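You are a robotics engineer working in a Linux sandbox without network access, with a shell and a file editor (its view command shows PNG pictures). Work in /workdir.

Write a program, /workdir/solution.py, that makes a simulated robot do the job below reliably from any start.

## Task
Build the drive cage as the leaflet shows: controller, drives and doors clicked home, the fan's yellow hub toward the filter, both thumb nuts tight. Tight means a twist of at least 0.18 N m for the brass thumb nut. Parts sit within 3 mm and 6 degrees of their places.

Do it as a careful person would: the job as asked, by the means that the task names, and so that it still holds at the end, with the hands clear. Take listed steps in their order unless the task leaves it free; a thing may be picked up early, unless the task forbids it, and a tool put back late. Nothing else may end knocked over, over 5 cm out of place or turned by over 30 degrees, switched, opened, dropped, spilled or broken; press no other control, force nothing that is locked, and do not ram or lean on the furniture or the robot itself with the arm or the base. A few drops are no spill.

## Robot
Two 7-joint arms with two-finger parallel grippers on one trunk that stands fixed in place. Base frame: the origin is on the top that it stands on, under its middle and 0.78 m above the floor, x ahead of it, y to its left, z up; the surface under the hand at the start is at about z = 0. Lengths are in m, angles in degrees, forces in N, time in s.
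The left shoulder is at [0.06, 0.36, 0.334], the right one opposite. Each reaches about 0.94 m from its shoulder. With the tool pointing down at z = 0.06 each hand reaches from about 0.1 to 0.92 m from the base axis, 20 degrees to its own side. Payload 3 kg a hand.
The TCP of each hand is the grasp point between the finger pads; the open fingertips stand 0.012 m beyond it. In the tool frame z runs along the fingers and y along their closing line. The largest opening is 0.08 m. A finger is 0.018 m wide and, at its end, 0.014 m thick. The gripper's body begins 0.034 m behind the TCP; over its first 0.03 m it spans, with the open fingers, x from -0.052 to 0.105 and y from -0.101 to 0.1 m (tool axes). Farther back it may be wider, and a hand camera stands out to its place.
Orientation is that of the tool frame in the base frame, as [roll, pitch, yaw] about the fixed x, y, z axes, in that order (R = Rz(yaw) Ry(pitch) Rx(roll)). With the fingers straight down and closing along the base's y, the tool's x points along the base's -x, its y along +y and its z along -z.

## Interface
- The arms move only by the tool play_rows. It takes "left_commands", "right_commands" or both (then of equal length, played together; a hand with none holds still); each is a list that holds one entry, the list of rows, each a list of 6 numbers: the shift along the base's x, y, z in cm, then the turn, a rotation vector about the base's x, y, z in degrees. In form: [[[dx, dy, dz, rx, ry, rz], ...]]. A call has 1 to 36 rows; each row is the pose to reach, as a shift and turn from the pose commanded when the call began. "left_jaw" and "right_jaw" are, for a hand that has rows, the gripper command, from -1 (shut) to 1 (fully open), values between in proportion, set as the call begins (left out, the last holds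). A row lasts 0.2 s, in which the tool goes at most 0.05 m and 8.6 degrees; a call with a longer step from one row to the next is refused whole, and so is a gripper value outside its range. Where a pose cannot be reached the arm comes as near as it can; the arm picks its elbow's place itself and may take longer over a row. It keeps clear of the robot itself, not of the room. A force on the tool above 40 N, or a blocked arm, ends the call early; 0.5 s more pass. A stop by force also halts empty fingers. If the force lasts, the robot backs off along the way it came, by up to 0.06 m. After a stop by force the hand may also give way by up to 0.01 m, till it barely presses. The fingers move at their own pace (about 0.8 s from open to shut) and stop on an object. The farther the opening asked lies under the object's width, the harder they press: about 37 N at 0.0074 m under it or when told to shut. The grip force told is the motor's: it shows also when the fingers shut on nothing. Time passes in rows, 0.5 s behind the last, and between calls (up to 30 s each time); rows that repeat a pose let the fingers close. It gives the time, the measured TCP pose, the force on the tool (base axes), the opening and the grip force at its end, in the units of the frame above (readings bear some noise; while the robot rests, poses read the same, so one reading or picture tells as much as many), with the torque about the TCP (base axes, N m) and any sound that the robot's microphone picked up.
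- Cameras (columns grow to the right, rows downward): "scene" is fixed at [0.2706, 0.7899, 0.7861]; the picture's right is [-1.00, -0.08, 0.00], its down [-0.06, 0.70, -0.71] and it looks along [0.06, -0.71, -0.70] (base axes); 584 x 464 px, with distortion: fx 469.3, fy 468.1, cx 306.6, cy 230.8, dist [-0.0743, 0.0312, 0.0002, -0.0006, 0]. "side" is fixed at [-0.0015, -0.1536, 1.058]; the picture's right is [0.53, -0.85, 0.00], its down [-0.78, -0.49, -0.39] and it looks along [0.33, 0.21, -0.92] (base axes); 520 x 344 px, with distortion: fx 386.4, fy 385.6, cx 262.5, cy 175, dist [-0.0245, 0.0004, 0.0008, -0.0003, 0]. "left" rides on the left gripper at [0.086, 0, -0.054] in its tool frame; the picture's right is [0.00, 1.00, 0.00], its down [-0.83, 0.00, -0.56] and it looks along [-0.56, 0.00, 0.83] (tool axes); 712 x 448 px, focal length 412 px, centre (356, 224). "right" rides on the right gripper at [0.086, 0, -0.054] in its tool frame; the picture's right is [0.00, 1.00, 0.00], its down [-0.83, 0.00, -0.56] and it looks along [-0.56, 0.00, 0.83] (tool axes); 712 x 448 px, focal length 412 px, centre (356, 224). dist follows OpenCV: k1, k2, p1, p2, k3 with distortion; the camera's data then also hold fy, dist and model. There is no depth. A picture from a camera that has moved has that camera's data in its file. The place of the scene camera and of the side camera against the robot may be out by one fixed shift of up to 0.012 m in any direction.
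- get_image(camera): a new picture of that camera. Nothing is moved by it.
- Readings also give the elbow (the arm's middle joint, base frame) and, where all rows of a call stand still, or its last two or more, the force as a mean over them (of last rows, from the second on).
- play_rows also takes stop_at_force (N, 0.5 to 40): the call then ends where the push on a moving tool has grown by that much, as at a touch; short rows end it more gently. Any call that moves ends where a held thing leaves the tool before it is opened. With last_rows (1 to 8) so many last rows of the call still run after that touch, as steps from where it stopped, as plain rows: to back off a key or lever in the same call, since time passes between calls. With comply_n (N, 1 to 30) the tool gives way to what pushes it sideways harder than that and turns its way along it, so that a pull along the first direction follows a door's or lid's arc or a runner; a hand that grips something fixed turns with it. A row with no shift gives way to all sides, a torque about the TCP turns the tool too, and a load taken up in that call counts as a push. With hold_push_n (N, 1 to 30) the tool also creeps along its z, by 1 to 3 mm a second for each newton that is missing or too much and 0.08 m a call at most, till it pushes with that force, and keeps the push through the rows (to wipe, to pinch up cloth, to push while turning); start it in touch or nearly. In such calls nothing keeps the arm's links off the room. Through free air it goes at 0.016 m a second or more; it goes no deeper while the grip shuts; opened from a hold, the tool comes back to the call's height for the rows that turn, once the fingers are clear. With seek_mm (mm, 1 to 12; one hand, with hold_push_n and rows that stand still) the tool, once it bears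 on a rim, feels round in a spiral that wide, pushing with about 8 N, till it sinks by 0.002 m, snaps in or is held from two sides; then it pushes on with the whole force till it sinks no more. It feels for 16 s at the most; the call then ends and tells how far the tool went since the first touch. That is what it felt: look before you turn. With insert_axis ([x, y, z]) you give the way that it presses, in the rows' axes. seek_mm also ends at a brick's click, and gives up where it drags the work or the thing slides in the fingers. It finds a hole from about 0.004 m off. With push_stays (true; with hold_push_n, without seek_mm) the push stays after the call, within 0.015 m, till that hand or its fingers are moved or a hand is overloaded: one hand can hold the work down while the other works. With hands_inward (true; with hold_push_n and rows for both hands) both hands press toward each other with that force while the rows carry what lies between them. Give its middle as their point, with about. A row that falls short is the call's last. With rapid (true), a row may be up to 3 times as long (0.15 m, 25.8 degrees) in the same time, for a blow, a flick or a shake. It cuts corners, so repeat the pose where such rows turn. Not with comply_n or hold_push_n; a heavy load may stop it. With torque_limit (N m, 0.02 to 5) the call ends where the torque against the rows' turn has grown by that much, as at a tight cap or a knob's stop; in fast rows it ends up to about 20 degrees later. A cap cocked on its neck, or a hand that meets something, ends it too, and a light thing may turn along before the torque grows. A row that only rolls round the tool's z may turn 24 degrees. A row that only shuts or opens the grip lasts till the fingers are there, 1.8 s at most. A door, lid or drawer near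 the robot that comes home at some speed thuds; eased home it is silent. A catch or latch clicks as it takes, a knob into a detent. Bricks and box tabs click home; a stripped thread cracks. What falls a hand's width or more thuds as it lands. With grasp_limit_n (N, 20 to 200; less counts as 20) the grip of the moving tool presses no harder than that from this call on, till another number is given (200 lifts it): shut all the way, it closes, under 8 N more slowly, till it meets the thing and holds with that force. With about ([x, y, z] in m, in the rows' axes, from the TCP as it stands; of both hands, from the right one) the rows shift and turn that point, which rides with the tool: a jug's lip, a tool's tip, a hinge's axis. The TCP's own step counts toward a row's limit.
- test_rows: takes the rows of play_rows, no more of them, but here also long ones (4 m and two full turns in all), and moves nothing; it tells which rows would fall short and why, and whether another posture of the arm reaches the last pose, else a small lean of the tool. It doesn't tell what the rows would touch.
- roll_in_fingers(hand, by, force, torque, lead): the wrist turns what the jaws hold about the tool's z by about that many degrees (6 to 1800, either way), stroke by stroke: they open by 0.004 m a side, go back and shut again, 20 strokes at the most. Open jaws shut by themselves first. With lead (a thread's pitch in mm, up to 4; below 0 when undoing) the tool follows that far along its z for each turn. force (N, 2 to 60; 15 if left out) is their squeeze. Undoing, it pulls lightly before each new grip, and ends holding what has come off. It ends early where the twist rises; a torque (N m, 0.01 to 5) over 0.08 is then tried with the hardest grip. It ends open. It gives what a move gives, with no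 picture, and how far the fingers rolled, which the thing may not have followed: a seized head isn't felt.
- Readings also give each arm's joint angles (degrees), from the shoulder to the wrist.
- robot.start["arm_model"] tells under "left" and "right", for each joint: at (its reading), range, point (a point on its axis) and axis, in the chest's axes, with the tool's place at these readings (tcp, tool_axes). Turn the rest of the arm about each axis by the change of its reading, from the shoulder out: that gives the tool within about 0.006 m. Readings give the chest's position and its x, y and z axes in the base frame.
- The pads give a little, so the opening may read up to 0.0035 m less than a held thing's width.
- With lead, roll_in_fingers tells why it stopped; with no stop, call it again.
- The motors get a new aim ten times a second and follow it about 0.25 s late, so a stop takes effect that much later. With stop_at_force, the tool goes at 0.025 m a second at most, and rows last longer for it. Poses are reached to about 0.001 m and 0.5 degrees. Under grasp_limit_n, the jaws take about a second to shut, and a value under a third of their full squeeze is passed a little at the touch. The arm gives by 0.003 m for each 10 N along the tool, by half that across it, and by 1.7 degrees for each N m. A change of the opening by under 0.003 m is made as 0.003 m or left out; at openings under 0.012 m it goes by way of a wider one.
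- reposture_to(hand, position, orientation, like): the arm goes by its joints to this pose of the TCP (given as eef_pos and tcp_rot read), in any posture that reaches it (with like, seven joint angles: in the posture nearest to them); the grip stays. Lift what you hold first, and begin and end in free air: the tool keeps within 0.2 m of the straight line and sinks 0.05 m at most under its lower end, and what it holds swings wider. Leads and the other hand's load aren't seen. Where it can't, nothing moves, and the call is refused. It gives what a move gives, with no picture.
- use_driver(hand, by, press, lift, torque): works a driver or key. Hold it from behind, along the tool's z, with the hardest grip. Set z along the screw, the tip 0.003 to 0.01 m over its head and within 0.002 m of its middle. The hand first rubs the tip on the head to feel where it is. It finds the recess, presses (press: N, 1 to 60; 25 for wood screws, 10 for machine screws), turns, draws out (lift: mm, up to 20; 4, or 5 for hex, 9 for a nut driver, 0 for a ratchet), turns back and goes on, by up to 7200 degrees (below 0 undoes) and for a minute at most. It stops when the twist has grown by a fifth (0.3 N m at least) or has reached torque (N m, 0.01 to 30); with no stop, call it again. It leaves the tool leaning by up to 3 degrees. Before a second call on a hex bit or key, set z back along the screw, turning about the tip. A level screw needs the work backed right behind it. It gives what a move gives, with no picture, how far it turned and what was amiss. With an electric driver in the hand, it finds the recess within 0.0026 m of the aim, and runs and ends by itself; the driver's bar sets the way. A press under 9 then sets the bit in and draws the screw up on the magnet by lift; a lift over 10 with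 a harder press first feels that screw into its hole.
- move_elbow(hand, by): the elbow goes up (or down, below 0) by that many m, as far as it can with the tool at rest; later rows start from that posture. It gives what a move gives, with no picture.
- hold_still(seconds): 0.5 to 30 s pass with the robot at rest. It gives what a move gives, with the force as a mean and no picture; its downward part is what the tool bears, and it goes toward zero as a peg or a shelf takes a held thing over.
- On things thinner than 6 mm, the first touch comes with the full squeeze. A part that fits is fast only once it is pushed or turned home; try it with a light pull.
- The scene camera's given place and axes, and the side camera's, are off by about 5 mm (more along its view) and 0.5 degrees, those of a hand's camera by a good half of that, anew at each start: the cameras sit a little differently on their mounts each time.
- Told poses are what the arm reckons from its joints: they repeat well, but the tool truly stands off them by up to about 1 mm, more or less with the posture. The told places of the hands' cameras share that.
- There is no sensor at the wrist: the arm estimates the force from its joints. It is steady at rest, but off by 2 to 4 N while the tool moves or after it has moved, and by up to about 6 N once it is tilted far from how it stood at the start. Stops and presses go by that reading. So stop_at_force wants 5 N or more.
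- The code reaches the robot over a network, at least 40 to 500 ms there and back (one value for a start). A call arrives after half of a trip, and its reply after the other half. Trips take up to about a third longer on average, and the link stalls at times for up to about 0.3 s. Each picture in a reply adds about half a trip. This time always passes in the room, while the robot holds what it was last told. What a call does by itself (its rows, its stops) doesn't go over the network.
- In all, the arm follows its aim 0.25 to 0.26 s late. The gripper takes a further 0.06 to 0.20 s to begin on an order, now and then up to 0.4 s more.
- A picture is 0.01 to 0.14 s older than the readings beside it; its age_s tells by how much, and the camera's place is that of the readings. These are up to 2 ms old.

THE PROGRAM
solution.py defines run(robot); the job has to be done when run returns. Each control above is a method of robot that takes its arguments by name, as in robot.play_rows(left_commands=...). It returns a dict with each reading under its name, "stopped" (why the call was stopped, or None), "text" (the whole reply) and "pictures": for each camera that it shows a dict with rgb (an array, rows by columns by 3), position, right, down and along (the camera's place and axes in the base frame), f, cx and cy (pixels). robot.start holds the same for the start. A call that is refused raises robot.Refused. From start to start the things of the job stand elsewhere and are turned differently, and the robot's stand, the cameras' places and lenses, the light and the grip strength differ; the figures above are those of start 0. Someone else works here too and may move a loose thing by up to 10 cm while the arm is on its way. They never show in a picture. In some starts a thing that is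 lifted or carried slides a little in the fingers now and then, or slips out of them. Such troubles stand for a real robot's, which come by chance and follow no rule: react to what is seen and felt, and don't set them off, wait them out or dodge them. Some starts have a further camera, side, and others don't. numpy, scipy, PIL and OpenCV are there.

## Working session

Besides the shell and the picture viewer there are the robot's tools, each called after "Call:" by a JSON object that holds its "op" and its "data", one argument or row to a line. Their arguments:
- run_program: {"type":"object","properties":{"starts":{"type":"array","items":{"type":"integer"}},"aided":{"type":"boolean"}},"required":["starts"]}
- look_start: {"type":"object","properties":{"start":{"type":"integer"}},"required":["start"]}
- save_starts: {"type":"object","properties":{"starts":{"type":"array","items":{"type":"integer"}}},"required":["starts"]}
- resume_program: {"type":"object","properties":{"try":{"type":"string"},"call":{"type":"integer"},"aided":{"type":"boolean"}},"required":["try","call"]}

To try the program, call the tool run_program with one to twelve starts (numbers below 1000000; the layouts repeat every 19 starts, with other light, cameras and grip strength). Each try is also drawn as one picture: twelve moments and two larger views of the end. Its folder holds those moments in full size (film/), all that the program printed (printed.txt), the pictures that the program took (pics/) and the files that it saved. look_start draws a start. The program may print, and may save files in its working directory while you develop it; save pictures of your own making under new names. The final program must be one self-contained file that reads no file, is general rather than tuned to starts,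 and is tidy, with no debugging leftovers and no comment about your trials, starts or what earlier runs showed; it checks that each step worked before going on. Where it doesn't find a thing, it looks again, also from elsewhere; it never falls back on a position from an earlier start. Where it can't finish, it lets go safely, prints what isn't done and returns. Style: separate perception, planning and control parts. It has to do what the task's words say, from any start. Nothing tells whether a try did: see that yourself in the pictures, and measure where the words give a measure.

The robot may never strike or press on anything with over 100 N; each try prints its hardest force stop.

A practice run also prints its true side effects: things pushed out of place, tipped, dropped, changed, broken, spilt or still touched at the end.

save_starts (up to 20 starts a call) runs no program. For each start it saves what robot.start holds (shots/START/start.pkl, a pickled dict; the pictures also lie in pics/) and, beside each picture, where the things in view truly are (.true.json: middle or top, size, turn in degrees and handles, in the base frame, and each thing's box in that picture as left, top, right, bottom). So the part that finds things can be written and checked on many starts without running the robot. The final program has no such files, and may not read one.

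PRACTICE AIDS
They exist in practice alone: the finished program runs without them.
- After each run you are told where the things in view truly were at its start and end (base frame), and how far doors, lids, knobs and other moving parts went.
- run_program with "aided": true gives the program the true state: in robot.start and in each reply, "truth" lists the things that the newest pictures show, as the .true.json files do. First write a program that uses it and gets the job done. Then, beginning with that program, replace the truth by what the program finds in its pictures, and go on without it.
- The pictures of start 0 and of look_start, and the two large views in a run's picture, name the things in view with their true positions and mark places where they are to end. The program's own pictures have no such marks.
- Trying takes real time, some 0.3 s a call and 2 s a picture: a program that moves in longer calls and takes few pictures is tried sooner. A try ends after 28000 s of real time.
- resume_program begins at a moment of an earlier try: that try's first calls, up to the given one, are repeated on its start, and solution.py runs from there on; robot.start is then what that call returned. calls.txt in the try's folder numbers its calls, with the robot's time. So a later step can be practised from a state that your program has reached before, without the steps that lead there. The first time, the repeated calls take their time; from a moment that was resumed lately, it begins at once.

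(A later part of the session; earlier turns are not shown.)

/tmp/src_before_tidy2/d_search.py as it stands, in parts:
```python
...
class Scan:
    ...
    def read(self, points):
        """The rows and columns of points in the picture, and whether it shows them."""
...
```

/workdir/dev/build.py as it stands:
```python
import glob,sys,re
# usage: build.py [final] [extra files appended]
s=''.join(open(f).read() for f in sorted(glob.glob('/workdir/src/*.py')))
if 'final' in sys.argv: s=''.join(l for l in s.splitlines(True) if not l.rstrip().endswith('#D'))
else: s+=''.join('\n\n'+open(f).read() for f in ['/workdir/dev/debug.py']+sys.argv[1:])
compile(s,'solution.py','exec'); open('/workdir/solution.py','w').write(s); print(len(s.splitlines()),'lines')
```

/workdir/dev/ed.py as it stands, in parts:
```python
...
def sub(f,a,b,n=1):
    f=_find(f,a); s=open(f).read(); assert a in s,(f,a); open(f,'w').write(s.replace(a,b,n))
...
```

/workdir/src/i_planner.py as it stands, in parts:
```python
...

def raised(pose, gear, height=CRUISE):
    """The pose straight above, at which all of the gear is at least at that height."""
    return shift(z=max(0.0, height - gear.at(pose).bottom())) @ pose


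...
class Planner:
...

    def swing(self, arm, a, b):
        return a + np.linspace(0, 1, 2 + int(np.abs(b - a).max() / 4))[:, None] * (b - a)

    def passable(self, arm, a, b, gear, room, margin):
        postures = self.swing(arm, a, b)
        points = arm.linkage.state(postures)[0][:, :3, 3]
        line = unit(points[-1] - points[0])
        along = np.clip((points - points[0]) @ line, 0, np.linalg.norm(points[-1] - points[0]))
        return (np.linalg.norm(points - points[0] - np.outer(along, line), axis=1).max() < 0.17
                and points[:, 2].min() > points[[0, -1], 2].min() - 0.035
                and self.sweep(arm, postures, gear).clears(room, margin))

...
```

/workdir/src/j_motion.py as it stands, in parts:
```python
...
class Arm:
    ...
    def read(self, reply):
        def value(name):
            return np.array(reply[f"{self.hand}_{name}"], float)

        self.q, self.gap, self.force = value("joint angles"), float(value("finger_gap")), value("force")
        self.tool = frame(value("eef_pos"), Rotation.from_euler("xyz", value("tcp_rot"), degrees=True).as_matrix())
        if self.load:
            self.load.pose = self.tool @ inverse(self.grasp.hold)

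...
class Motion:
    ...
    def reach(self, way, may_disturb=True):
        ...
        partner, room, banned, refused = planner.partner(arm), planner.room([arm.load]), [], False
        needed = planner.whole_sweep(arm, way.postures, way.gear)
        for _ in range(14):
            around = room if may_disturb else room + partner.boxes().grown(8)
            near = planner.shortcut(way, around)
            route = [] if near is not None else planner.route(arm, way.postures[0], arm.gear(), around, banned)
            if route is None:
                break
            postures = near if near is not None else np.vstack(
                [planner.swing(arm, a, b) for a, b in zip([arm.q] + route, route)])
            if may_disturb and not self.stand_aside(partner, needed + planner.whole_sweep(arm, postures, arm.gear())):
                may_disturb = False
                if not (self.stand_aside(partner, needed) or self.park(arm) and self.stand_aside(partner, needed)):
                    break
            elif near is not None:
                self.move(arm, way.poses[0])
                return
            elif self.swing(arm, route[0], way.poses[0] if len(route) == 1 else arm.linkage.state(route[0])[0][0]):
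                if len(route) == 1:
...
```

```bash
cd /workdir && grep -n "\.swing(" src/*.py dev/*.py | cut -c1-170; cat > /tmp/tidy5.py <<'EOF'
exec(open('/workdir/dev/ed.py').read())
sub('j_', '''        self.q, self.gap, self.force = value("joint angles"), float(value("finger_gap")), value("force")
''', '''        self.q, self.gap = value("joint angles"), float(value("finger_gap"))
        self.force = value("force")  #D
''')
sub('i_', '''    def swing(self, arm, a, b):
        return a + np.linspace(0, 1, 2 + int(np.abs(b - a).max() / 4))[:, None] * (b - a)

''', '')
sub('i_', '''def raised(pose, gear''', '''def joint_trace(a, b):
    """Postures in even steps from one to another."""
    return a + np.linspace(0, 1, 2 + int(np.abs(b - a).max() / 4))[:, None] * (b - a)


def raised(pose, gear''')
sub('i_', 'postures = self.swing(arm, a, b)', 'postures = joint_trace(a, b)')
sub('j_', '''            postures = near if near is not None else np.vstack(
                [planner.swing(arm, a, b) for a, b in zip([arm.q] + route, route)])
''', '''            postures = near if near is not None else np.vstack(list(map(joint_trace, [arm.q] + route, route)))
''')
EOF
python3 /tmp/tidy5.py; python3 dev/build.py final; python3 dev/unused.py; cat src/c_edges.py src/d_search.py
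```

```text
src/i_planner.py:157:        postures = self.swing(arm, a, b)
src/j_motion.py:198:        return any(self.swing(arm, q, arm.linkage.state(q)[0][0])
src/j_motion.py:213:                [planner.swing(arm, a, b) for a, b in zip([arm.q] + route, route)])
src/j_motion.py:221:            elif self.swing(arm, route[0], way.poses[0] if len(route) == 1 else arm.linkage.state(route[0])[0][0]):
3021 lines
never used: [('run', 3012)]
undefined: set()


# ======================================================================================
# Perception
# ======================================================================================

def table_colour(rgb):
    """The raw colour of the grey that fills most of a picture."""
    pixels = np.asarray(rgb, float)[::4, ::4].reshape(-1, 3)
    level = pixels.mean(1)
    neutral = pixels[(np.ptp(pixels, axis=1) < 0.3 * level) & (level > 0.6 * np.median(level))]
    return np.median(neutral if len(neutral) > 200 else pixels, axis=0)


class Picture:
    """A hand camera's picture, with the pose and opening of the hand that took it. `hands` are the bodies
    (shape, pose) of both hands at that time, and `robot` the corners of all boxes of the robot that hide the view."""

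    def __init__(self, data, hand, tool, gap, hands=(), robot=()):
        self.hand, self.tool, self.gap, self.hands, self.robot = hand, tool, gap, list(hands), list(robot)
        self.focal, self.centre = data["f"], np.array([data["cx"], data["cy"]]) - 0.5
        self.rgb = cv2.GaussianBlur(np.asarray(data["rgb"], np.float32), (0, 0), 0.6)
        self.size = np.array(self.rgb.shape[1::-1])

    def balance(self, grey):
        """Makes `grey`, the table's colour in this camera, show as TABLE_GREY, and evens out the arms' shadows."""
        rgb = self.rgb * np.float32(TABLE_GREY / grey)
        small = cv2.resize(rgb, None, fx=1 / 8, fy=1 / 8, interpolation=cv2.INTER_AREA)
        level = small.mean(2)
        plain = ((np.ptp(small, axis=2) < 0.12 * level) & (level > 55) & (level < 165)).astype(np.float32)
        light, share = (cv2.GaussianBlur(w, (0, 0), 5) + 0.05 for w in (plain * level / TABLE_GREY, plain))
        self.rgb = rgb / cv2.resize(light / share, rgb.shape[1::-1])[..., None]

    def project(self, points):
        """Pixels of points in the camera's frame."""
        return self.focal * points[..., :2] / np.maximum(points[..., 2:], 1e-4) + self.centre

    def rays(self, pixels):
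        flat = (np.asarray(pixels, float) - self.centre) / self.focal
        return unit(np.concatenate([flat, np.ones(flat.shape[:-1] + (1,))], -1))

    def shows(self, pixels, border=0):
        return np.all((pixels >= border) & (pixels <= self.size - 1 - border), axis=-1)


class Sight:
    """A picture with its camera's pose, the way up and the other bodies (shape, pose), all in one frame."""

    def __init__(self, picture, camera, others=(), up=(0.0, 0.0, 1.0)):
        self.picture, self.camera, self.others, self.up = picture, camera, list(others), np.array(up)

    def render(self, bodies, pixels):
        """Distance, body, solid and expected colour at each pixel; what hits no body shows the table."""
        rays = self.picture.rays(pixels) @ self.camera[:3, :3].T
        depth, body, solid = np.full(len(rays), np.inf), np.full(len(rays), -1), np.full(len(rays), -1)
        colour = np.full((len(rays), 3), TABLE_GREY)
        for index, (shape, pose) in enumerate(bodies):
            origin, local = carry(inverse(pose), self.camera[:3, 3]), rays @ pose[:3, :3]
            to_centre = shape.centre - origin
            near = np.flatnonzero(to_centre @ to_centre - np.maximum(local @ to_centre, 0) ** 2 <= shape.radius ** 2)
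            if not len(near):
                continue
            distance, which, normal = shape.cast(origin, local[near])
            hit = distance < depth[near]
            upward = normal[hit] @ (self.up @ pose[:3, :3])
            palette = np.array([COLOURS[s.colour] for s in shape.solids], float)
            colour[near[hit]] = palette[which[hit]] * (0.5 + 0.5 * np.clip(upward, -0.2, 1))[:, None]
            depth[near[hit]], body[near[hit]], solid[near[hit]] = distance[hit], index, which[hit]
        return depth, body, solid, colour


class Outline:
    """The edges of a shape that should show in a sight, each with the step in colour to look for."""

    LEAST_STEP = 26.0

    def __init__(self, shape, pose, sight):
        self.sight = sight
        picture, to_camera = sight.picture, inverse(sight.camera) @ pose
        eye = inverse(to_camera)[:3, 3]
        view = unit(shape.points - eye)
        facing_a, facing_b = (np.sum(side * view, 1) < 0 for side in (shape.side_a, shape.side_b))
        outward = unit(np.cross(shape.tangents, view))
        outward *= np.sign(np.sum(outward * (shape.side_a + shape.side_b), 1))[:, None]
        rounding = shape.bevels[:, None] * (outward - shape.side_a - shape.side_b)
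        contour = facing_a != facing_b
        points = shape.points + np.where(contour[:, None], rounding, 0)
        local = carry(to_camera, points)
        ids = np.flatnonzero((contour | (facing_a & facing_b & (shape.bevels < 0.4 * MM))) & (local[:, 2] > 0.02)
                             & (np.abs(np.sum(view * shape.tangents, 1)) < 0.97)
                             & picture.shows(picture.project(local), 4))
        sharp = carry(to_camera, shape.points[ids])
        pixels = picture.project(sharp)
        along = unit(picture.project(sharp + 1e-4 * shape.tangents[ids] @ to_camera[:3, :3].T) - pixels)
        across = along[:, ::-1] * [1, -1]
        depth, body, solid, colour = (
            a.reshape((4, len(ids)) + a.shape[1:]) for a in sight.render(
                [(shape, pose)] + sight.others, np.vstack([pixels + k * across for k in (-1.6, -0.05, 0.05, 1.6)])))
        distance = np.linalg.norm(sharp, axis=1)
        own = (body == 0) & (solid == shape.owners[ids]) & (np.abs(depth - distance) < 2 * MM)
        hidden = ((body != 0) & (depth < distance - 2 * MM)).any(0)
        step = colour[3] - colour[0]
        strength = np.linalg.norm(step, axis=1)
        keep = (own[1] | own[2]) & ~hidden & (strength > self.LEAST_STEP) & (
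            np.sum((colour[2] - colour[1]) * step, 1) > 0.5 * strength ** 2)
        self.ids, self.points, self.across = ids[keep], points[ids[keep]], across[keep]
        self.direction, self.strength = unit(step[keep]).astype(np.float32), strength[keep]
        self.colours = np.array([s.colour for s in shape.solids])[shape.owners[self.ids]]
        edges = shape.owners[self.ids] * 10000 + shape.faces[self.ids] @ [100, 1]
        _, edge, counts = np.unique(edges, return_inverse=True, return_counts=True)
        self.share = 1 / np.maximum(1, counts[edge] / 4)  # points of one edge share its errors
        self.found = self.weight = None

    def pixels(self, pose):
        return self.sight.picture.project(carry(inverse(self.sight.camera) @ pose, self.points))

    def search(self, pose, radius):
        """Finds each edge point in the picture, within `radius` pixels across the edge."""
        pixels = self.pixels(pose)
        self.found, self.weight = pixels, np.zeros(len(pixels))
        if not len(pixels):
            return
        offsets = np.arange(-radius - 1.5, radius + 1.51, 0.5)
        line = pixels[:, None] + offsets[:, None] * self.across[:, None]
        profile = 0
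        for k in (-1.5, 0, 1.5):
            at = (line + k * self.across[:, None, ::-1] * [1, -1]).astype(np.float32)
            profile = profile + cv2.remap(self.sight.picture.rgb, at[..., 0], at[..., 1], cv2.INTER_CUBIC,
                                          borderMode=cv2.BORDER_REPLICATE) / 3
        level = np.einsum("nsc,nc->ns", profile, self.direction)
        slope = level[:, 4:] - level[:, :-4]
        left, middle, right = slope[:, :-2], slope[:, 1:-1], slope[:, 2:]
        places = offsets[3:-3]
        merit = np.minimum(middle / self.strength[:, None], 0.6) * np.exp(-0.5 * (places / radius) ** 2)
        merit[(middle < left) | (middle <= right) | (middle < 7)] = 0
        rows, best = np.arange(len(pixels)), merit.argmax(1)
        a, b, c = left[rows, best], middle[rows, best], right[rows, best]
        offset = places[best] + 0.25 * np.clip((c - a) / np.maximum(2 * b - a - c, 1e-6), -1, 1)
        self.found = pixels + offset[:, None] * self.across
        self.weight = np.where(merit[rows, best] > 0, np.clip(b / 30, 0, 1) ** 2, 0)

    def misses(self, pose):
        return np.sum((self.found - self.pixels(pose)) * self.across, 1)

    def equations(self, pose, scale):
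        """Misses in pixels, their robust weights, the points, and how a shift of a point changes its miss."""
        world, camera = carry(pose, self.points), self.sight.camera
        local = carry(inverse(camera), world)
        depth = np.maximum(local[:, 2:], 1e-3)
        pull = np.c_[self.across, -np.sum(self.across * local[:, :2], 1) / depth[:, 0]]
        pull *= self.sight.picture.focal / depth
        miss = self.misses(pose)
        weight = self.weight * self.share / (1 + (miss / scale) ** 2) ** 2 / max(0.5, scale / 2) ** 2
        return miss, weight, world, pull @ camera[:3, :3].T

    def matched(self, pose, within=1.2):
        return (self.weight > 0) & (np.abs(self.misses(pose)) < within)


class Fit:
    """A fitted pose, the number of edge points that the pictures bear out, and their share: each colour counts."""

    def __init__(self, pose, outlines):
        self.pose, self.outlines = pose, outlines
        matched = np.concatenate([o.matched(pose) for o in outlines])
        colours = np.concatenate([o.colours for o in outlines])
        weights = np.minimum(1, np.concatenate([o.strength for o in outlines]) / 80) ** 2
        totals = np.array([(weights * (colours == c)).sum() for c in np.unique(colours)])
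        shares = np.array([(weights * matched * (colours == c)).sum() for c in np.unique(colours)]) / totals
        self.count = int(matched.sum())
        self.support = float(np.average(shares, weights=np.sqrt(totals))) if len(totals) else 0.0


def fit_pose(shape, pose, sights, slack, radii=(6, 3, 2), axes=np.eye(3)):
    """Fits a pose to the sights' edges. `slack` is how far it may be off: three shifts in mm and three turns
    in degrees, along `axes`."""
    prior, both = pose, np.kron(np.eye(2), axes)
    stiffness = both @ np.diag(1 / np.r_[np.array(slack[:3]) * MM, np.radians(slack[3:])] ** 2) @ both.T
    outlines = []
    for radius in radii:
        outlines = [Outline(shape, pose, sight) for sight in sights]
        for outline in outlines:
            outline.search(pose, radius)
        for scale in (radius, radius / 2, radius / 2, radius / 2.5):
            information = stiffness.copy()
            drive = stiffness @ np.r_[prior[:3, 3] - pose[:3, 3], rotation_vector(prior[:3, :3] @ pose[:3, :3].T)]
            for outline in outlines:
                miss, weight, world, pull = outline.equations(pose, scale)
                rows = np.c_[pull, np.cross(world - pose[:3, 3], pull)]
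                information += rows.T @ (rows * weight[:, None])
                drive += rows.T @ (miss * weight)
            step = np.linalg.solve(information, drive)
            pose = frame(pose[:3, 3] + step[:3], twist(step)[:3, :3] @ pose[:3, :3])
    return Fit(pose, outlines)


def find_mount(told, fingers):
    """Where a camera sits on its hand, from a picture of the fingers alone. It is sought around the told place."""
    def merit(mount):
        outline = Outline(fingers_shape(fingers.gap), np.eye(4), Sight(fingers, mount, up=(0, 0, -1)))
        outline.search(np.eye(4), 2)
        return (np.sum(outline.weight * outline.matched(np.eye(4))) / (len(outline.ids) + 6)
                - np.linalg.norm((inverse(told) @ mount)[:3, 3] / [0.06, 0.06, 0.15]))

    starts = grid(np.array([0, -4, 4]) * MM, np.array([0, -4, 4]) * MM, np.arange(-12, 13, 4) * MM)
    return max((fit_mount(told @ shift(*start), told, fingers, radii=(18, 10, 5, 2))[0] for start in starts), key=merit)


def fit_mount(mount, told, fingers, sights=(), cage=np.eye(4), radii=(5, 3, 2, 2)):
    """Fits where a camera sits on its hand, from a picture of the fingers and from sights of the cage.
    Returns the mount and the cage's pose."""
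    stiffness = np.diag(1 / np.r_[[4 * MM] * 3, np.radians([0.4] * 3), [0.1, 0.1, 1.0 * MM],
                                  np.radians([0.15, 0.15, 30])] ** 2)
    level = shift(*cage[:2, 3]) @ turn("z", heading(cage))
    for radius in radii:
        own = Outline(fingers_shape(fingers.gap), np.eye(4), Sight(fingers, mount, up=(0, 0, -1)))
        views = [Outline(CAGE, cage, Sight(s.picture, s.picture.tool @ mount, s.others)) for s in sights]
        for outline in [own] + views:
            outline.search(np.eye(4) if outline is own else cage, radius)
        for scale in (radius, radius / 2, radius / 2, radius / 2.5):
            information = stiffness.copy()
            drive = stiffness @ np.concatenate([
                np.r_[a[:3, 3] - b[:3, 3], rotation_vector(a[:3, :3] @ b[:3, :3].T)]
                for a, b in ((told, mount), (level, cage))])
            for outline in [own] + views:
                on_cage = outline is not own
                tool = outline.sight.picture.tool if on_cage else np.eye(4)
                outline.sight.camera = tool @ mount
                miss, weight, world, pull = outline.equations(cage if on_cage else np.eye(4), scale)
                lever = np.cross(world - outline.sight.camera[:3, 3], pull)
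                rows = np.c_[-pull @ tool[:3, :3], -lever @ tool[:3, :3],
                             on_cage * np.c_[pull, np.cross(world - cage[:3, 3], pull)]]
                weight = weight * (0.03 if on_cage else 1.0)  # the arm's own errors enter the cage's views
                information += rows.T @ (rows * weight[:, None])
                drive += rows.T @ (miss * weight)
            step = np.linalg.solve(information, drive)
            mount, cage = (frame(T[:3, 3] + s[:3], twist(s)[:3, :3] @ T[:3, :3])
                           for T, s in ((mount, step[:6]), (cage, step[6:])))
    return mount, cage


# --- Searching the table. Each colour of the shapes belongs to a tint that can be told apart in a picture.

TINTS = ("black", "dark", "green", "red", "gold", "white", "blue", "orange", "cream", "paper", "table")
TINT_OF = {"black": "black", "slate": "dark", "green": "green", "red": "red", "yellow": "gold",
           "brass": "gold", "white": "white", "blue": "blue", "orange": "orange", "tan": "cream", "paper": "paper"}


def ramp(values, low, high):
    return np.clip((values - low) / (high - low), 0, 1)


def tint_maps(rgb):
    """For each pixel and tint, how well they agree: 0 to 255."""
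    hue, saturation, value = cv2.split(cv2.cvtColor(np.maximum(rgb, 1), cv2.COLOR_RGB2HSV))

    def band(centre, half, least_saturation, least_value):
        return (ramp(np.abs(wrapped(hue - centre)), half + 6, half) * ramp(value, least_value - 12, least_value)
                * ramp(saturation, 0.6 * least_saturation, least_saturation))

    maps = {"green": band(132, 24, 0.4, 48), "red": band(0, 9, 0.42, 45), "gold": band(48, 12, 0.42, 55),
            "blue": band(216, 9, 0.52, 60), "orange": band(21, 8, 0.55, 70),
            "white": ramp(value, 125, 160) * ramp(saturation, 0.35, 0.22),
            "cream": np.maximum(band(32, 18, 0.1, 80), ramp(value, 145, 170)) * ramp(saturation, 0.45, 0.35),
            "table": ramp(saturation, 0.16, 0.08) * ramp(value, 45, 65)}
    dull = 1 - np.max([maps[t] for t in ("green", "red", "gold", "blue")], 0)
    maps["black"], maps["dark"] = dull * ramp(value, 72, 52), dull * ramp(value, 90, 70)
    maps["paper"] = ndimage.grey_closing(ndimage.grey_opening(maps["cream"], 3), 61)  # the drawings are filled in
    return np.stack([(255 * maps[t]).astype(np.uint8) for t in TINTS], -1)


class Scan:
    """A sight in the base frame prepared for searching: its tints, and how far it sees past known things.
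    What is dark beyond the table's extent is the floor."""

    def __init__(self, sight, extent):
        self.sight, picture = sight, sight.picture
        self.to_camera = inverse(sight.camera)
        self.maps = tint_maps(picture.rgb)
        rays = picture.rays(np.stack(np.meshgrid(*map(np.arange, picture.size)), -1)[::4, ::4]) @ sight.camera[:3, :3].T
        ground = sight.camera[:2, 3] + rays[..., :2] * sight.camera[2, 3] / np.maximum(-rays[..., 2:], 1e-3)
        on_table = np.all(np.abs(ground - np.mean(extent, 1)) < np.ptp(extent, axis=1) / 2 + 0.01, -1).astype(np.uint8)
        self.on_table = cv2.resize(on_table, picture.size, interpolation=cv2.INTER_NEAREST)
        for tint in ("black", "dark"):
            self.maps[..., TINTS.index(tint)] *= self.on_table
        hidden = np.zeros(picture.rgb.shape[:2], np.uint8)
        for corners in picture.robot:
            local = carry(self.to_camera, corners)
            if local[:, 2].min() > 0.005:
                cv2.fillConvexPoly(hidden, cv2.convexHull(picture.project(local).astype(np.int32)), 1)
        self.reach = np.where(cv2.dilate(hidden, np.ones((11, 11), np.uint8)) > 0, 0, 9).astype(np.float16)

    def explain(self, shape, pose):
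        """Takes a known body into account: nothing is looked for in it or behind it."""
        picture = self.sight.picture
        corners = picture.project(carry(self.to_camera @ pose, shape.corners))
        low, high = (np.clip(c, 0, picture.size).astype(int) for c in (corners.min(0) - 4, corners.max(0) + 4))
        if (high - low).min() < 4:
            return
        pixels = np.stack(np.meshgrid(np.arange(low[0], high[0], 2), np.arange(low[1], high[1], 2)), -1)
        depth = self.sight.render([(shape, pose)], pixels.reshape(-1, 2))[0].reshape(pixels.shape[:2])
        depth = cv2.erode(np.minimum(depth - 8 * MM, 9).astype(np.float32), np.ones((3, 3), np.uint8))
        patch = self.reach[low[1]:high[1], low[0]:high[0]]
        patch[:] = np.minimum(patch, depth.repeat(2, 0).repeat(2, 1)[:patch.shape[0], :patch.shape[1]])

    def tint(self, at, index):
        """How well the pixels at some rows and columns agree with a tint: 0 to 1."""
        return self.maps[(*at, index)] / 255

    def read(self, points):
        """The rows and columns of points in the picture, and whether it shows them."""
        picture, local = self.sight.picture, carry(self.to_camera, points)
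        pixels = picture.project(local)
        column, row = np.moveaxis(np.rint(np.clip(pixels, 0, picture.size - 1)).astype(int), -1, 0)
        unhidden = np.linalg.norm(local, axis=-1) < self.reach[row, column]
        return (row, column), picture.shows(pixels) & (local[..., 2] > 0.03) & unhidden


class Stance:
    """One way in which a part can rest, with sample points of how it then looks from each direction.
    Its pose is given by x, y, the height of what it stands on, and its heading."""

    STEP, SIDE, SAMPLES = 0.22, 9, 30

    def __init__(self, kind, rotation, mark_mm, mark_tint, yaws=360):
        self.kind, self.shape, self.yaws = kind, SHAPES[kind], yaws
        heights = carry(rotation, self.shape.corners)[:, 2]
        self.pose, self.top = shift(z=-heights.min()) @ rotation, np.ptp(heights)
        self.tilt = tilt_of(rotation)
        self.steady = self.tilt > 0 or kind in ("fan", "bar", "nut")  # the others topple easily when upright
        self.bases = (0.0, 0.008, 0.015)[:2 + (kind == "bar")]  # the table, a rest's plate, the saddles on it
        if not self.steady and kind != "door":
            self.bases = (0.008,)
        self.mark, self.mark_tint = carry(self.pose, np.array(mark_mm) * MM), TINTS.index(mark_tint)
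        self.solid_tints = np.array([TINTS.index(TINT_OF[s.colour]) if s.colour in TINT_OF else -1
                                     for s in self.shape.solids] + [-1])
        self.groups = [t for t in np.unique(self.solid_tints) if t >= 0] + [-1]  # the last group lies outside
        count = (self.SIDE ** 2, len(self.groups) * self.SAMPLES)
        self.points, self.tints, self.weights = np.zeros(count + (3,)), np.zeros(count, int), np.zeros(count)
        self.ready = np.zeros(count[0], bool)

    def placed(self, x, y, z, yaw):
        return shift(x, y, z) @ turn("z", yaw) @ self.pose

    def sample(self, key):
        """Samples each tint of the part, and the surroundings, as they show from one direction."""
        flat = (np.array(divmod(key, self.SIDE)) - self.SIDE // 2) * self.STEP
        toward = unit(np.r_[flat, np.sqrt(max(0.1, 1 - flat @ flat))])
        centre, corners = carry(self.pose, self.shape.centre), carry(self.pose, self.shape.corners)
        u = unit(np.cross([0, 1, 0], toward))
        v, pitch = np.cross(toward, u), max(0.8 * MM, self.shape.radius / 70)
        a, b = np.meshgrid(*[np.arange(w.min() - 7 * pitch, w.max() + 7 * pitch, pitch)
                             for w in ((corners - centre) @ u, (corners - centre) @ v)])
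        eye = centre + toward
        rays = unit(centre + a[..., None] * u + b[..., None] * v - eye)
        depth, which, normal = self.shape.cast(carry(inverse(self.pose), eye), rays.reshape(-1, 3) @ self.pose[:3, :3])
        depth, which, upward = (w.reshape(a.shape) for w in (depth, which, normal @ self.pose[2, :3]))
        away, nearest = ndimage.distance_transform_edt(which < 0, return_indices=True)
        points, tints = eye + rays * depth[tuple(nearest)][..., None], self.solid_tints[which[tuple(nearest)]]
        exposed = np.exp((points[..., 2] - self.top) / (0.03 if self.top < 0.2 else 1.0))  # low points may be hidden
        exposed *= np.where(which < 0, 1, 0.1 + 0.9 * np.clip(upward, 0, 1))  # and sides lie in the shade
        for g, tint in enumerate(self.groups):
            inside = (which >= 0) & (tints == tint)
            where = inside if tint >= 0 else (away > 2) & (away < 6) & (tints >= 0)
            area = np.cumsum(exposed[where]) * pitch ** 2
            if len(area):
                picks = np.searchsorted(area, (np.arange(self.SAMPLES) * 0.618 + 0.3) % 1 * area[-1])
                part = slice(g * self.SAMPLES, (g + 1) * self.SAMPLES)
                self.points[key, part], self.tints[key, part] = points[where][picks], tints[where][picks]
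                self.weights[key, part] = min(1.0, area[-1] / (60 * MM ** 2))
        self.ready[key] = True

    def scores(self, places, scans):
        """How well the scans bear out the part at each place (rows of x, y, z, yaw): 0 to 1."""
        spin = np.exp(1j * np.radians(places[:, 3]))
        shape = (len(places), len(self.groups))
        agreed, weighed, framed = np.zeros(shape), np.zeros(shape), np.zeros(shape)
        for scan in scans:
            middle = places[:, :3] + [0, 0, self.top / 2]
            near = np.flatnonzero(scan.sight.picture.shows(scan.sight.picture.project(carry(scan.to_camera, middle)),
                                                           -self.shape.radius * 1200))
            toward = unit(scan.sight.camera[:3, 3] - middle[near])
            flat = (toward[:, 0] + 1j * toward[:, 1]) / spin[near] / self.STEP
            row, column = np.clip(np.rint([flat.real, flat.imag]) + self.SIDE // 2, 0, self.SIDE - 1).astype(int)
            keys = row * self.SIDE + column
            for key in np.unique(keys[~self.ready[keys]]):
                self.sample(key)
            points = self.points[keys]
            turned = (points[..., 0] + 1j * points[..., 1]) * spin[near, None]
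            at, seen = scan.read(np.stack([turned.real, turned.imag, points[..., 2]], -1) + places[near, None, :3])
            values, table = scan.tint(at, self.tints[keys]), scan.tint(at, TINTS.index("table"))
            values[:, -self.SAMPLES:] = ((1 - values) * (0.4 + 0.6 * table))[:, -self.SAMPLES:]
            seen &= (scan.reach[at] > 8) | (self.tints[keys] != TINTS.index("dark"))  # that may be what lies behind
            weights = (seen * self.weights[keys]).reshape(len(near), len(self.groups), self.SAMPLES)
            agreed[near] += (values.reshape(weights.shape) * weights).mean(2)
            weighed[near] += weights.mean(2)
            covered = (scan.reach[at] > 0) & (scan.reach[at] < 8)
            framed[near] += ((seen | covered) * self.weights[keys]).reshape(weights.shape).mean(2)
        counts, open_share = np.minimum(1, weighed / 0.25), weighed.sum(1) / np.maximum(framed.sum(1), 1e-3)
        needed = [self.groups.index(self.mark_tint), -1]
        counts[:, needed], weighed[:, needed] = 1.5, np.maximum(weighed[:, needed], 0.5)
        fits = np.log(0.05 + 0.95 * agreed / np.maximum(weighed, 1e-3))
        plainly_seen = np.sqrt(np.minimum(1, 2 * open_share)) if TINTS[self.mark_tint] == "dark" else 1
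        return np.exp((counts * fits).sum(1) / counts.sum(1)) * plainly_seen

    def seeds(self, scans, region, base, occupied):
        """Free points in the region (x and y ranges) where the scans show the part's mark at its height."""
        spacing = 0.004 if self.shape.radius < 0.2 else 0.02
        x, y = np.meshgrid(*[np.arange(low, high, spacing) for low, high in region])
        points = np.stack([x, y, np.full(x.shape, self.mark[2] + base)], -1)
        share, views = np.zeros(x.shape), np.zeros(x.shape)
        for scan in scans:
            at, seen = scan.read(points)
            seen &= (scan.reach[at] > 8) | (TINTS[self.mark_tint] != "dark")
            share, views = share + seen * scan.tint(at, self.mark_tint), views + seen
        share = cv2.GaussianBlur(share / np.maximum(views, 1), (0, 0), 0.7)
        merit = share - 0.9 * cv2.GaussianBlur(share, (0, 0), 6)
        ridges = merit >= np.minimum(ndimage.maximum_filter(merit, (1, 3)), ndimage.maximum_filter(merit, (3, 1)))
        points = points[ridges & (share > 0.2)][np.argsort(-merit[ridges & (share > 0.2)])[:3000]]
        return points[Boxes.dots(points).clearances(occupied, far=0.002) > -2 * MM][:500]

    def search(self, scans, region, base, occupied, count):
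        """The best places in the region, each as (score, pose)."""
        marks = self.seeds(scans, region, base, occupied)
        yaws = np.arange(0, self.yaws, 12.0 if self.shape.radius < 0.1 else 5.0)
        back = np.exp(1j * np.radians(yaws)) * (self.mark[0] + 1j * self.mark[1])
        places = np.stack(np.broadcast_arrays(marks[:, :1] - back.real, marks[:, 1:2] - back.imag, base, yaws), -1)
        places = places.reshape(-1, 4)
        scores = np.concatenate([self.scores(places[i:i + 1500], scans) for i in range(0, len(places), 1500)] or [[]])
        likely = np.argsort(-scores)[:2000]
        if len(likely):
            gaps = HULLS[self.kind].at([self.placed(*place) for place in places[likely]]).clearances(occupied, far=0.0)
            places, scores = places[likely], scores[likely] * (gaps.reshape(len(likely), -1).min(1) > -6 * MM)
        found, random = [], np.random.default_rng(0)
        while len(found) < count and scores.max(initial=0) > 0.2:
            best = places[scores.argmax()]
            scores[(np.linalg.norm(places[:, :2] - best[:2], axis=1) < 0.012 + self.shape.radius / 10)
                   & (np.abs((places[:, 3] - best[3] + self.yaws / 2) % self.yaws - self.yaws / 2) < 40)] = 0
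            size, stride = 1.0, max(3 * MM, self.shape.radius / 15)
            while size > 0.15:
                trials = best + size * random.normal(size=(50, 4)) * [stride, stride, 2 * MM * (self.top < 0.04), 4]
                trials[0], trials[:, 2] = best, np.clip(trials[:, 2], 0, 0.02)
                merits = self.scores(trials, scans)
                best, size = trials[merits.argmax()], size * (1.0 if merits.max() > merits[0] + 0.01 else 0.6)
            found.append((merits.max(), self.placed(*best)))
        return found


def lying(kind, mark_mm, mark_tint, tilts, yaws=360):
    return [Stance(kind, turn("y", tilt), mark_mm, mark_tint, yaws) for tilt in tilts]


STANCES = {
    "cage": lying("cage", (-76, -33, 127), "red", (0,)),
    "leaflet": lying("leaflet", (180, -80, 25), "paper", (0,)),
    "controller": lying("controller", (-3.2, 27, 50), "red", (0, 90, -90)),
    "drive": lying("drive", (0, -22, 49), "green", (0, 90, -90)),
    "fan": lying("fan", (0, 0, 33), "dark", (0, 90, -90)),
    "filter": lying("filter", (0, -16, 61), "white", (0, 90, -90)),
    "door": lying("door", (0, -18, 8), "blue", (90, -90, 35, -35, 115, -115, 0)),
    "bar": lying("bar", (0, 0, 4), "orange", (0,), yaws=180),
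    "nut": lying("nut", (8, 0, 5), "gold", (0,), yaws=12) + lying("nut", (8, 0, -1), "gold", (180,), yaws=12),
}
```

```bash
cd /workdir && python3 dev/build.py && grep -v "hand nut" /tmp/h1.txt | cut -c1-200
```

```text
3140 lines
1:0 OK | cpu 47 robot 1070 calls 439 pics 154 picks 21 drops 0 {}
2:0 OK | cpu 88 robot 1110 calls 464 pics 158 picks 23 drops 0 {}
3:0 OK | cpu 83 robot 1063 calls 439 pics 153 picks 21 drops 0 {}
4:0 OK | cpu 79 robot 1111 calls 463 pics 155 picks 22 drops 0 {}
6:0 OK | cpu 38 robot 1023 calls 408 pics 150 picks 19 drops 0 {}
```

Call:
{"op": "run_program", "data": {
  "starts": [28,29,30,50,32,52,53],
  "aided": false
}}

```text
start 28: the program ran to its end; ended at 1680 s after 771 calls; force stops 0; side effects: none; picture: runs/044_start28/film.png
truly, at the start (base frame, m): cage fan middle [0.231, -0.291, 0.043], turned -87.0 degrees; dust filter middle [0.361, 0.409, 0.072], turned -98.0 degrees; lock bar middle [0.36, -0.205, 0.019], turned -90.0 degrees; slim drive middle [0.338, 0.255, 0.058], turned -98.0 degrees; slim drive middle [0.343, 0.285, 0.058], turned -98.0 degrees; slim drive middle [0.347, 0.314, 0.058], turned -98.0 degrees; slim drive middle [0.351, 0.344, 0.058], turned -98.0 degrees; bay door middle [0.134, -0.098, 0.011], turned 0.0 degrees; bay door middle [0.388, 0.1, 0.011], turned 51.0 degrees; bay door middle [0.433, -0.225, 0.011], turned 87.0 degrees; bay door middle [0.131, -0.023, 0.011], turned -60.0 degrees; brass thumb nut middle [0.464, -0.175, 0.007], turned 111.0 degrees; brass thumb nut middle [0.397, -0.028, 0.007], turned 98.0 degrees; controller board middle [0.356, 0.373, 0.063], turned -98.0 degrees; drive cage leaflet middle [0.557, 0.077, 0.133], turned -93.0 degrees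; drive rest middle [0.35, 0.332, 0.014], turned -98.0 degrees
truly, at the end (base frame, m): cage fan middle [0.24, 0.027, 0.097], turned -90.0 degrees; dust filter middle [0.24, 0.0, 0.084], turned -90.0 degrees; lock bar middle [0.262, 0.08, 0.139], turned -90.0 degrees; slim drive middle [0.24, 0.082, 0.07], turned -90.0 degrees; slim drive middle [0.24, 0.058, 0.07], turned -90.0 degrees; slim drive middle [0.24, 0.106, 0.07], turned -90.0 degrees; slim drive middle [0.24, 0.13, 0.07], turned -90.0 degrees; bay door middle [0.24, 0.082, 0.136], turned -90.0 degrees; bay door middle [0.24, 0.13, 0.136], turned -90.0 degrees; bay door middle [0.24, 0.106, 0.136], turned -90.0 degrees; bay door middle [0.24, 0.058, 0.136], turned -90.0 degrees; brass thumb nut middle [0.262, -0.02, 0.15], turned 101.0 degrees; brass thumb nut middle [0.262, 0.18, 0.15], turned 86.0 degrees; controller board middle [0.24, 0.152, 0.075], turned -90.0 degrees; drive rest middle [0.35, 0.332, 0.014], turned -98.0 degrees
door: it caught on the way in
door: it caught on the way in
door: the left arm didn't get there: stopped (left hand): the held thing left the tool; the commanded pose is now the measured one
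door: it isn't where it was
The drive cage is built.
real time 1413 s, robot 1680 s, 200 pictures

start 29: the program ran to its end; ended at 1449 s after 610 calls; force stops 0; side effects: none; picture: runs/044_start29/film.png
truly, at the start (base frame, m): cage fan middle [0.324, -0.346, 0.043], turned -92.0 degrees; dust filter middle [0.441, 0.38, 0.072], turned -125.0 degrees; lock bar middle [0.459, -0.248, 0.019], turned -90.0 degrees; slim drive middle [0.351, 0.252, 0.058], turned -125.0 degrees; slim drive middle [0.368, 0.277, 0.058], turned -125.0 degrees; slim drive middle [0.385, 0.301, 0.058], turned -125.0 degrees; slim drive middle [0.402, 0.326, 0.058], turned -125.0 degrees; bay door middle [0.447, -0.007, 0.011], turned 20.0 degrees; bay door middle [0.532, -0.2, 0.011], turned 1.0 degrees; bay door middle [0.517, -0.049, 0.011], turned 137.0 degrees; bay door middle [0.194, -0.264, 0.011], turned 107.0 degrees; brass thumb nut middle [0.618, -0.27, 0.007], turned 29.0 degrees; brass thumb nut middle [0.599, -0.188, 0.007], turned 36.0 degrees; controller board middle [0.419, 0.35, 0.063], turned -125.0 degrees; drive cage leaflet middle [0.677, 0.166, 0.133], turned -92.0 degrees; lock bar rest middle [0.439, -0.248, 0.008], turned -90.0 degrees
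truly, at the end (base frame, m): cage fan middle [0.34, -0.022, 0.097], turned -90.0 degrees; dust filter middle [0.34, -0.05, 0.084], turned -90.0 degrees; lock bar middle [0.362, 0.03, 0.139], turned -90.0 degrees; slim drive middle [0.34, 0.008, 0.07], turned -90.0 degrees; slim drive middle [0.34, 0.032, 0.07], turned -90.0 degrees; slim drive middle [0.34, 0.08, 0.07], turned -90.0 degrees; slim drive middle [0.34, 0.056, 0.07], turned -90.0 degrees; bay door middle [0.34, 0.08, 0.136], turned -90.0 degrees; bay door middle [0.34, 0.056, 0.136], turned -91.0 degrees; bay door middle [0.34, 0.032, 0.136], turned -90.0 degrees; bay door middle [0.34, 0.008, 0.136], turned -91.0 degrees; brass thumb nut middle [0.362, -0.07, 0.15], turned 7.0 degrees; brass thumb nut middle [0.362, 0.13, 0.15], turned 13.0 degrees; controller board middle [0.34, 0.103, 0.075], turned -90.0 degrees; drive rest middle [0.395, 0.316, 0.014], turned -125.0 degrees; bay door rest middle [0.327, -0.268, 0.01], turned -92.0 degrees
drive: the left arm was stopped: stopped in row 4 (left hand): the held thing left the tool; the commanded pose is now the measured one
The drive cage is built.
real time 1233 s, robot 1449 s, 172 pictures

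start 30: the program ran to its end; ended at 1502 s after 596 calls; force stops 0; side effects: none; picture: runs/044_start30/film.png
truly, at the start (base frame, m): cage fan middle [0.143, -0.193, 0.043], turned -122.0 degrees; dust filter middle [0.227, 0.45, 0.072], turned -55.0 degrees; lock bar middle [0.4, -0.148, 0.019], turned -87.0 degrees; slim drive middle [0.316, 0.322, 0.058], turned -55.0 degrees; slim drive middle [0.299, 0.346, 0.058], turned -55.0 degrees; slim drive middle [0.282, 0.371, 0.058], turned -55.0 degrees; slim drive middle [0.265, 0.395, 0.058], turned -55.0 degrees; bay door middle [0.452, 0.162, 0.011], turned 92.0 degrees; bay door middle [0.507, -0.27, 0.011], turned -28.0 degrees; bay door middle [0.107, -0.095, 0.011], turned 14.0 degrees; bay door middle [0.546, -0.038, 0.011], turned 22.0 degrees; brass thumb nut middle [0.477, -0.028, 0.007], turned 27.0 degrees; brass thumb nut middle [0.272, -0.323, 0.007], turned -36.0 degrees; controller board middle [0.248, 0.42, 0.063], turned -55.0 degrees; drive cage leaflet middle [0.665, 0.265, 0.133], turned -80.0 degrees; lock bar rest middle [0.38, -0.149, 0.008], turned -87.0 degrees
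truly, at the end (base frame, m): cage fan middle [0.34, 0.077, 0.097], turned -90.0 degrees; dust filter middle [0.34, 0.05, 0.084], turned -90.0 degrees; lock bar middle [0.362, 0.13, 0.139], turned -90.0 degrees; slim drive middle [0.34, 0.18, 0.07], turned -90.0 degrees; slim drive middle [0.34, 0.108, 0.07], turned -90.0 degrees; slim drive middle [0.34, 0.132, 0.07], turned -90.0 degrees; slim drive middle [0.34, 0.156, 0.07], turned -90.0 degrees; bay door middle [0.34, 0.132, 0.136], turned -90.0 degrees; bay door middle [0.34, 0.18, 0.136], turned -91.0 degrees; bay door middle [0.34, 0.108, 0.136], turned -90.0 degrees; bay door middle [0.34, 0.156, 0.136], turned -90.0 degrees; brass thumb nut middle [0.362, 0.23, 0.15], turned 8.0 degrees; brass thumb nut middle [0.362, 0.03, 0.15], turned -64.0 degrees; controller board middle [0.34, 0.203, 0.075], turned -90.0 degrees; drive rest middle [0.272, 0.386, 0.014], turned -55.0 degrees
The drive cage is built.
real time 1265 s, robot 1501 s, 165 pictures

start 50: the program ran to its end; ended at 1534 s after 661 calls; force stops 0; side effects: none; picture: runs/044_start50/film.png
truly, at the start (base frame, m): cage fan middle [0.265, -0.228, 0.043], turned -90.0 degrees; dust filter middle [0.354, 0.468, 0.072], turned -125.0 degrees; lock bar middle [0.41, -0.155, 0.019], turned -90.0 degrees; slim drive middle [0.265, 0.339, 0.058], turned -125.0 degrees; slim drive middle [0.282, 0.364, 0.058], turned -125.0 degrees; slim drive middle [0.299, 0.389, 0.058], turned -125.0 degrees; slim drive middle [0.316, 0.413, 0.058], turned -125.0 degrees; bay door middle [0.387, 0.074, 0.011], turned 14.0 degrees; bay door middle [0.307, -0.061, 0.02], turned 14.0 degrees; bay door middle [0.178, -0.143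, 0.011], turned -10.0 degrees; bay door middle [0.463, -0.121, 0.011], turned -9.0 degrees; brass thumb nut middle [0.526, -0.205, 0.007], turned 146.0 degrees; brass thumb nut middle [0.368, -0.332, 0.007], turned -1.0 degrees; controller board middle [0.333, 0.437, 0.063], turned -125.0 degrees; drive cage leaflet middle [0.616, 0.115, 0.133], turned -90.0 degrees; drive cage frame middle [0.29, 0.13, 0.083], turned -90.0 degrees
truly, at the end (base frame, m): cage fan middle [0.29, 0.078, 0.097], turned -90.0 degrees; dust filter middle [0.29, 0.05, 0.084], turned -90.0 degrees; lock bar middle [0.312, 0.13, 0.139], turned -90.0 degrees; slim drive middle [0.29, 0.108, 0.07], turned -90.0 degrees; slim drive middle [0.29, 0.132, 0.07], turned -90.0 degrees; slim drive middle [0.29, 0.156, 0.07], turned -90.0 degrees; slim drive middle [0.29, 0.18, 0.07], turned -90.0 degrees; bay door middle [0.29, 0.156, 0.136], turned -90.0 degrees; bay door middle [0.29, 0.108, 0.136], turned -91.0 degrees; bay door middle [0.29, 0.132, 0.136], turned -90.0 degrees; bay door middle [0.29, 0.18, 0.136], turned -90.0 degrees; brass thumb nut middle [0.312, 0.23, 0.15], turned -150.0 degrees; brass thumb nut middle [0.312, 0.03, 0.15], turned -51.0 degrees; controller board middle [0.29, 0.203, 0.075], turned -90.0 degrees; drive rest middle [0.309, 0.403, 0.014], turned -125.0 degrees
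door: the right arm didn't get there: stopped (right hand): the held thing left the tool; the commanded pose is now the measured one
nut: the right arm was stopped: stopped in row 4 (right hand): the held thing left the tool; the commanded pose is now the measured one
nut: the right arm was stopped: stopped in row 5 (right hand): the held thing left the tool; the commanded pose is now the measured one
The drive cage is built.
real time 1303 s, robot 1534 s, 180 pictures

start 32: the program ran to its end; ended at 1413 s after 620 calls; force stops 0; side effects: none; picture: runs/044_start32/film.png
truly, at the start (base frame, m): cage fan middle [0.193, -0.249, 0.043], turned -121.0 degrees; dust filter middle [0.334, 0.495, 0.072], turned -64.0 degrees; lock bar middle [0.469, -0.107, 0.019], turned -86.0 degrees; slim drive middle [0.402, 0.355, 0.058], turned -64.0 degrees; slim drive middle [0.389, 0.382, 0.058], turned -64.0 degrees; slim drive middle [0.375, 0.409, 0.058], turned -64.0 degrees; slim drive middle [0.362, 0.436, 0.058], turned -64.0 degrees; bay door middle [0.394, -0.265, 0.011], turned 159.0 degrees; bay door middle [0.428, 0.099, 0.011], turned -152.0 degrees; bay door middle [0.229, -0.005, 0.011], turned -54.0 degrees; bay door middle [0.331, -0.039, 0.013], turned -105.0 degrees; brass thumb nut middle [0.571, 0.013, 0.007], turned 13.0 degrees; brass thumb nut middle [0.558, -0.089, 0.007], turned 36.0 degrees; controller board middle [0.35, 0.462, 0.063], turned -64.0 degrees; drive cage leaflet middle [0.724, 0.078, 0.133], turned -90.0 degrees; lock bar rest middle [0.449, -0.108, 0.008], turned -86.0 degrees
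truly, at the end (base frame, m): cage fan middle [0.34, 0.077, 0.097], turned -90.0 degrees; dust filter middle [0.34, 0.049, 0.084], turned -90.0 degrees; lock bar middle [0.362, 0.129, 0.139], turned -90.0 degrees; slim drive middle [0.34, 0.18, 0.07], turned -90.0 degrees; slim drive middle [0.34, 0.156, 0.07], turned -90.0 degrees; slim drive middle [0.34, 0.132, 0.07], turned -90.0 degrees; slim drive middle [0.34, 0.108, 0.07], turned -90.0 degrees; bay door middle [0.34, 0.156, 0.136], turned -89.0 degrees; bay door middle [0.34, 0.108, 0.136], turned -90.0 degrees; bay door middle [0.34, 0.132, 0.136], turned -90.0 degrees; bay door middle [0.34, 0.18, 0.136], turned -90.0 degrees; brass thumb nut middle [0.362, 0.23, 0.15], turned 6.0 degrees; brass thumb nut middle [0.362, 0.03, 0.15], turned 85.0 degrees; controller board middle [0.34, 0.203, 0.075], turned -90.0 degrees; drive rest middle [0.368, 0.425, 0.014], turned -64.0 degrees
drive: the left arm was stopped: stopped in row 16 (left hand): the held thing left the tool; the commanded pose is now the measured one
fan: the left arm fell short
The drive cage is built.
real time 1282 s, robot 1412 s, 177 pictures

start 52: the program ran to its end; ended at 1468 s after 654 calls; force stops 0; side effects: none; picture: runs/044_start52/film.png
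truly, at the start (base frame, m): cage fan middle [0.176, -0.206, 0.043], turned -91.0 degrees; dust filter middle [0.261, 0.373, 0.072], turned -80.0 degrees; lock bar middle [0.349, -0.289, 0.019], turned -75.0 degrees; slim drive middle [0.288, 0.219, 0.058], turned -80.0 degrees; slim drive middle [0.283, 0.249, 0.058], turned -80.0 degrees; slim drive middle [0.277, 0.279, 0.058], turned -80.0 degrees; slim drive middle [0.272, 0.308, 0.058], turned -80.0 degrees; bay door middle [0.511, -0.247, 0.011], turned -126.0 degrees; bay door middle [0.046, -0.157, 0.011], turned -74.0 degrees; bay door middle [0.484, -0.159, 0.011], turned 96.0 degrees; bay door middle [0.467, 0.017, 0.011], turned -170.0 degrees; brass thumb nut middle [0.39, 0.001, 0.007], turned 21.0 degrees; brass thumb nut middle [0.467, -0.107, 0.007], turned 157.0 degrees; controller board middle [0.267, 0.337, 0.063], turned -80.0 degrees; drive cage leaflet middle [0.639, 0.115, 0.133], turned -94.0 degrees
truly, at the end (base frame, m): cage fan middle [0.289, -0.022, 0.097], turned -90.0 degrees; dust filter middle [0.29, -0.05, 0.084], turned -90.0 degrees; lock bar middle [0.312, 0.029, 0.139], turned -90.0 degrees; slim drive middle [0.29, 0.08, 0.07], turned -90.0 degrees; slim drive middle [0.29, 0.056, 0.07], turned -90.0 degrees; slim drive middle [0.29, 0.008, 0.07], turned -90.0 degrees; slim drive middle [0.29, 0.032, 0.07], turned -90.0 degrees; bay door middle [0.29, 0.08, 0.136], turned -90.0 degrees; bay door middle [0.29, 0.008, 0.136], turned -90.0 degrees; bay door middle [0.29, 0.056, 0.136], turned -90.0 degrees; bay door middle [0.29, 0.032, 0.136], turned -90.0 degrees; brass thumb nut middle [0.312, -0.07, 0.15], turned -36.0 degrees; brass thumb nut middle [0.312, 0.13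, 0.15], turned 173.0 degrees; controller board middle [0.29, 0.103, 0.075], turned -90.0 degrees; lock bar rest middle [0.329, -0.294, 0.008], turned -75.0 degrees; drive rest middle [0.274, 0.296, 0.014], turned -80.0 degrees
door: the left arm was stopped: stopped in row 7 (left hand): the held thing left the tool; the commanded pose is now the measured one
The drive cage is built.
real time 1254 s, robot 1468 s, 177 pictures

start 53: the program ran to its end; ended at 1571 s after 603 calls; force stops 0; side effects: none; picture: runs/044_start53/film.png
truly, at the start (base frame, m): cage fan middle [0.319, -0.315, 0.043], turned -89.0 degrees; dust filter middle [0.296, 0.427, 0.072], turned -115.0 degrees; lock bar middle [0.46, -0.205, 0.019], turned -90.0 degrees; slim drive middle [0.23, 0.285, 0.058], turned -115.0 degrees; slim drive middle [0.242, 0.312, 0.058], turned -115.0 degrees; slim drive middle [0.255, 0.34, 0.058], turned -115.0 degrees; slim drive middle [0.268, 0.367, 0.058], turned -115.0 degrees; bay door middle [0.541, 0.037, 0.011], turned -66.0 degrees; bay door middle [0.512, -0.022, 0.011], turned -88.0 degrees; bay door middle [0.229, -0.16, 0.011], turned 17.0 degrees; bay door middle [0.203, 0.117, 0.011], turned -7.0 degrees; brass thumb nut middle [0.541, -0.093, 0.007], turned 81.0 degrees; brass thumb nut middle [0.537, -0.223, 0.007], turned -149.0 degrees; controller board middle [0.28, 0.393, 0.063], turned -115.0 degrees; drive cage leaflet middle [0.711, 0.159, 0.133], turned -89.0 degrees; lock bar rest middle [0.44, -0.205, 0.008], turned -90.0 degrees
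truly, at the end (base frame, m): cage fan middle [0.34, 0.028, 0.097], turned -90.0 degrees; dust filter middle [0.34, 0.0, 0.084], turned -90.0 degrees; lock bar middle [0.362, 0.081, 0.139], turned -90.0 degrees; slim drive middle [0.34, 0.082, 0.07], turned -90.0 degrees; slim drive middle [0.34, 0.058, 0.07], turned -90.0 degrees; slim drive middle [0.34, 0.106, 0.07], turned -90.0 degrees; slim drive middle [0.34, 0.13, 0.07], turned -90.0 degrees; bay door middle [0.34, 0.082, 0.136], turned -91.0 degrees; bay door middle [0.34, 0.13, 0.136], turned -90.0 degrees; bay door middle [0.34, 0.106, 0.136], turned -90.0 degrees; bay door middle [0.34, 0.058, 0.136], turned -90.0 degrees; brass thumb nut middle [0.362, 0.18, 0.15], turned 110.0 degrees; brass thumb nut middle [0.362, -0.02, 0.15], turned -178.0 degrees; controller board middle [0.34, 0.153, 0.075], turned -90.0 degrees; drive rest middle [0.263, 0.356, 0.014], turned -115.0 degrees
The drive cage is built.
real time 1281 s, robot 1571 s, 168 pictures
```

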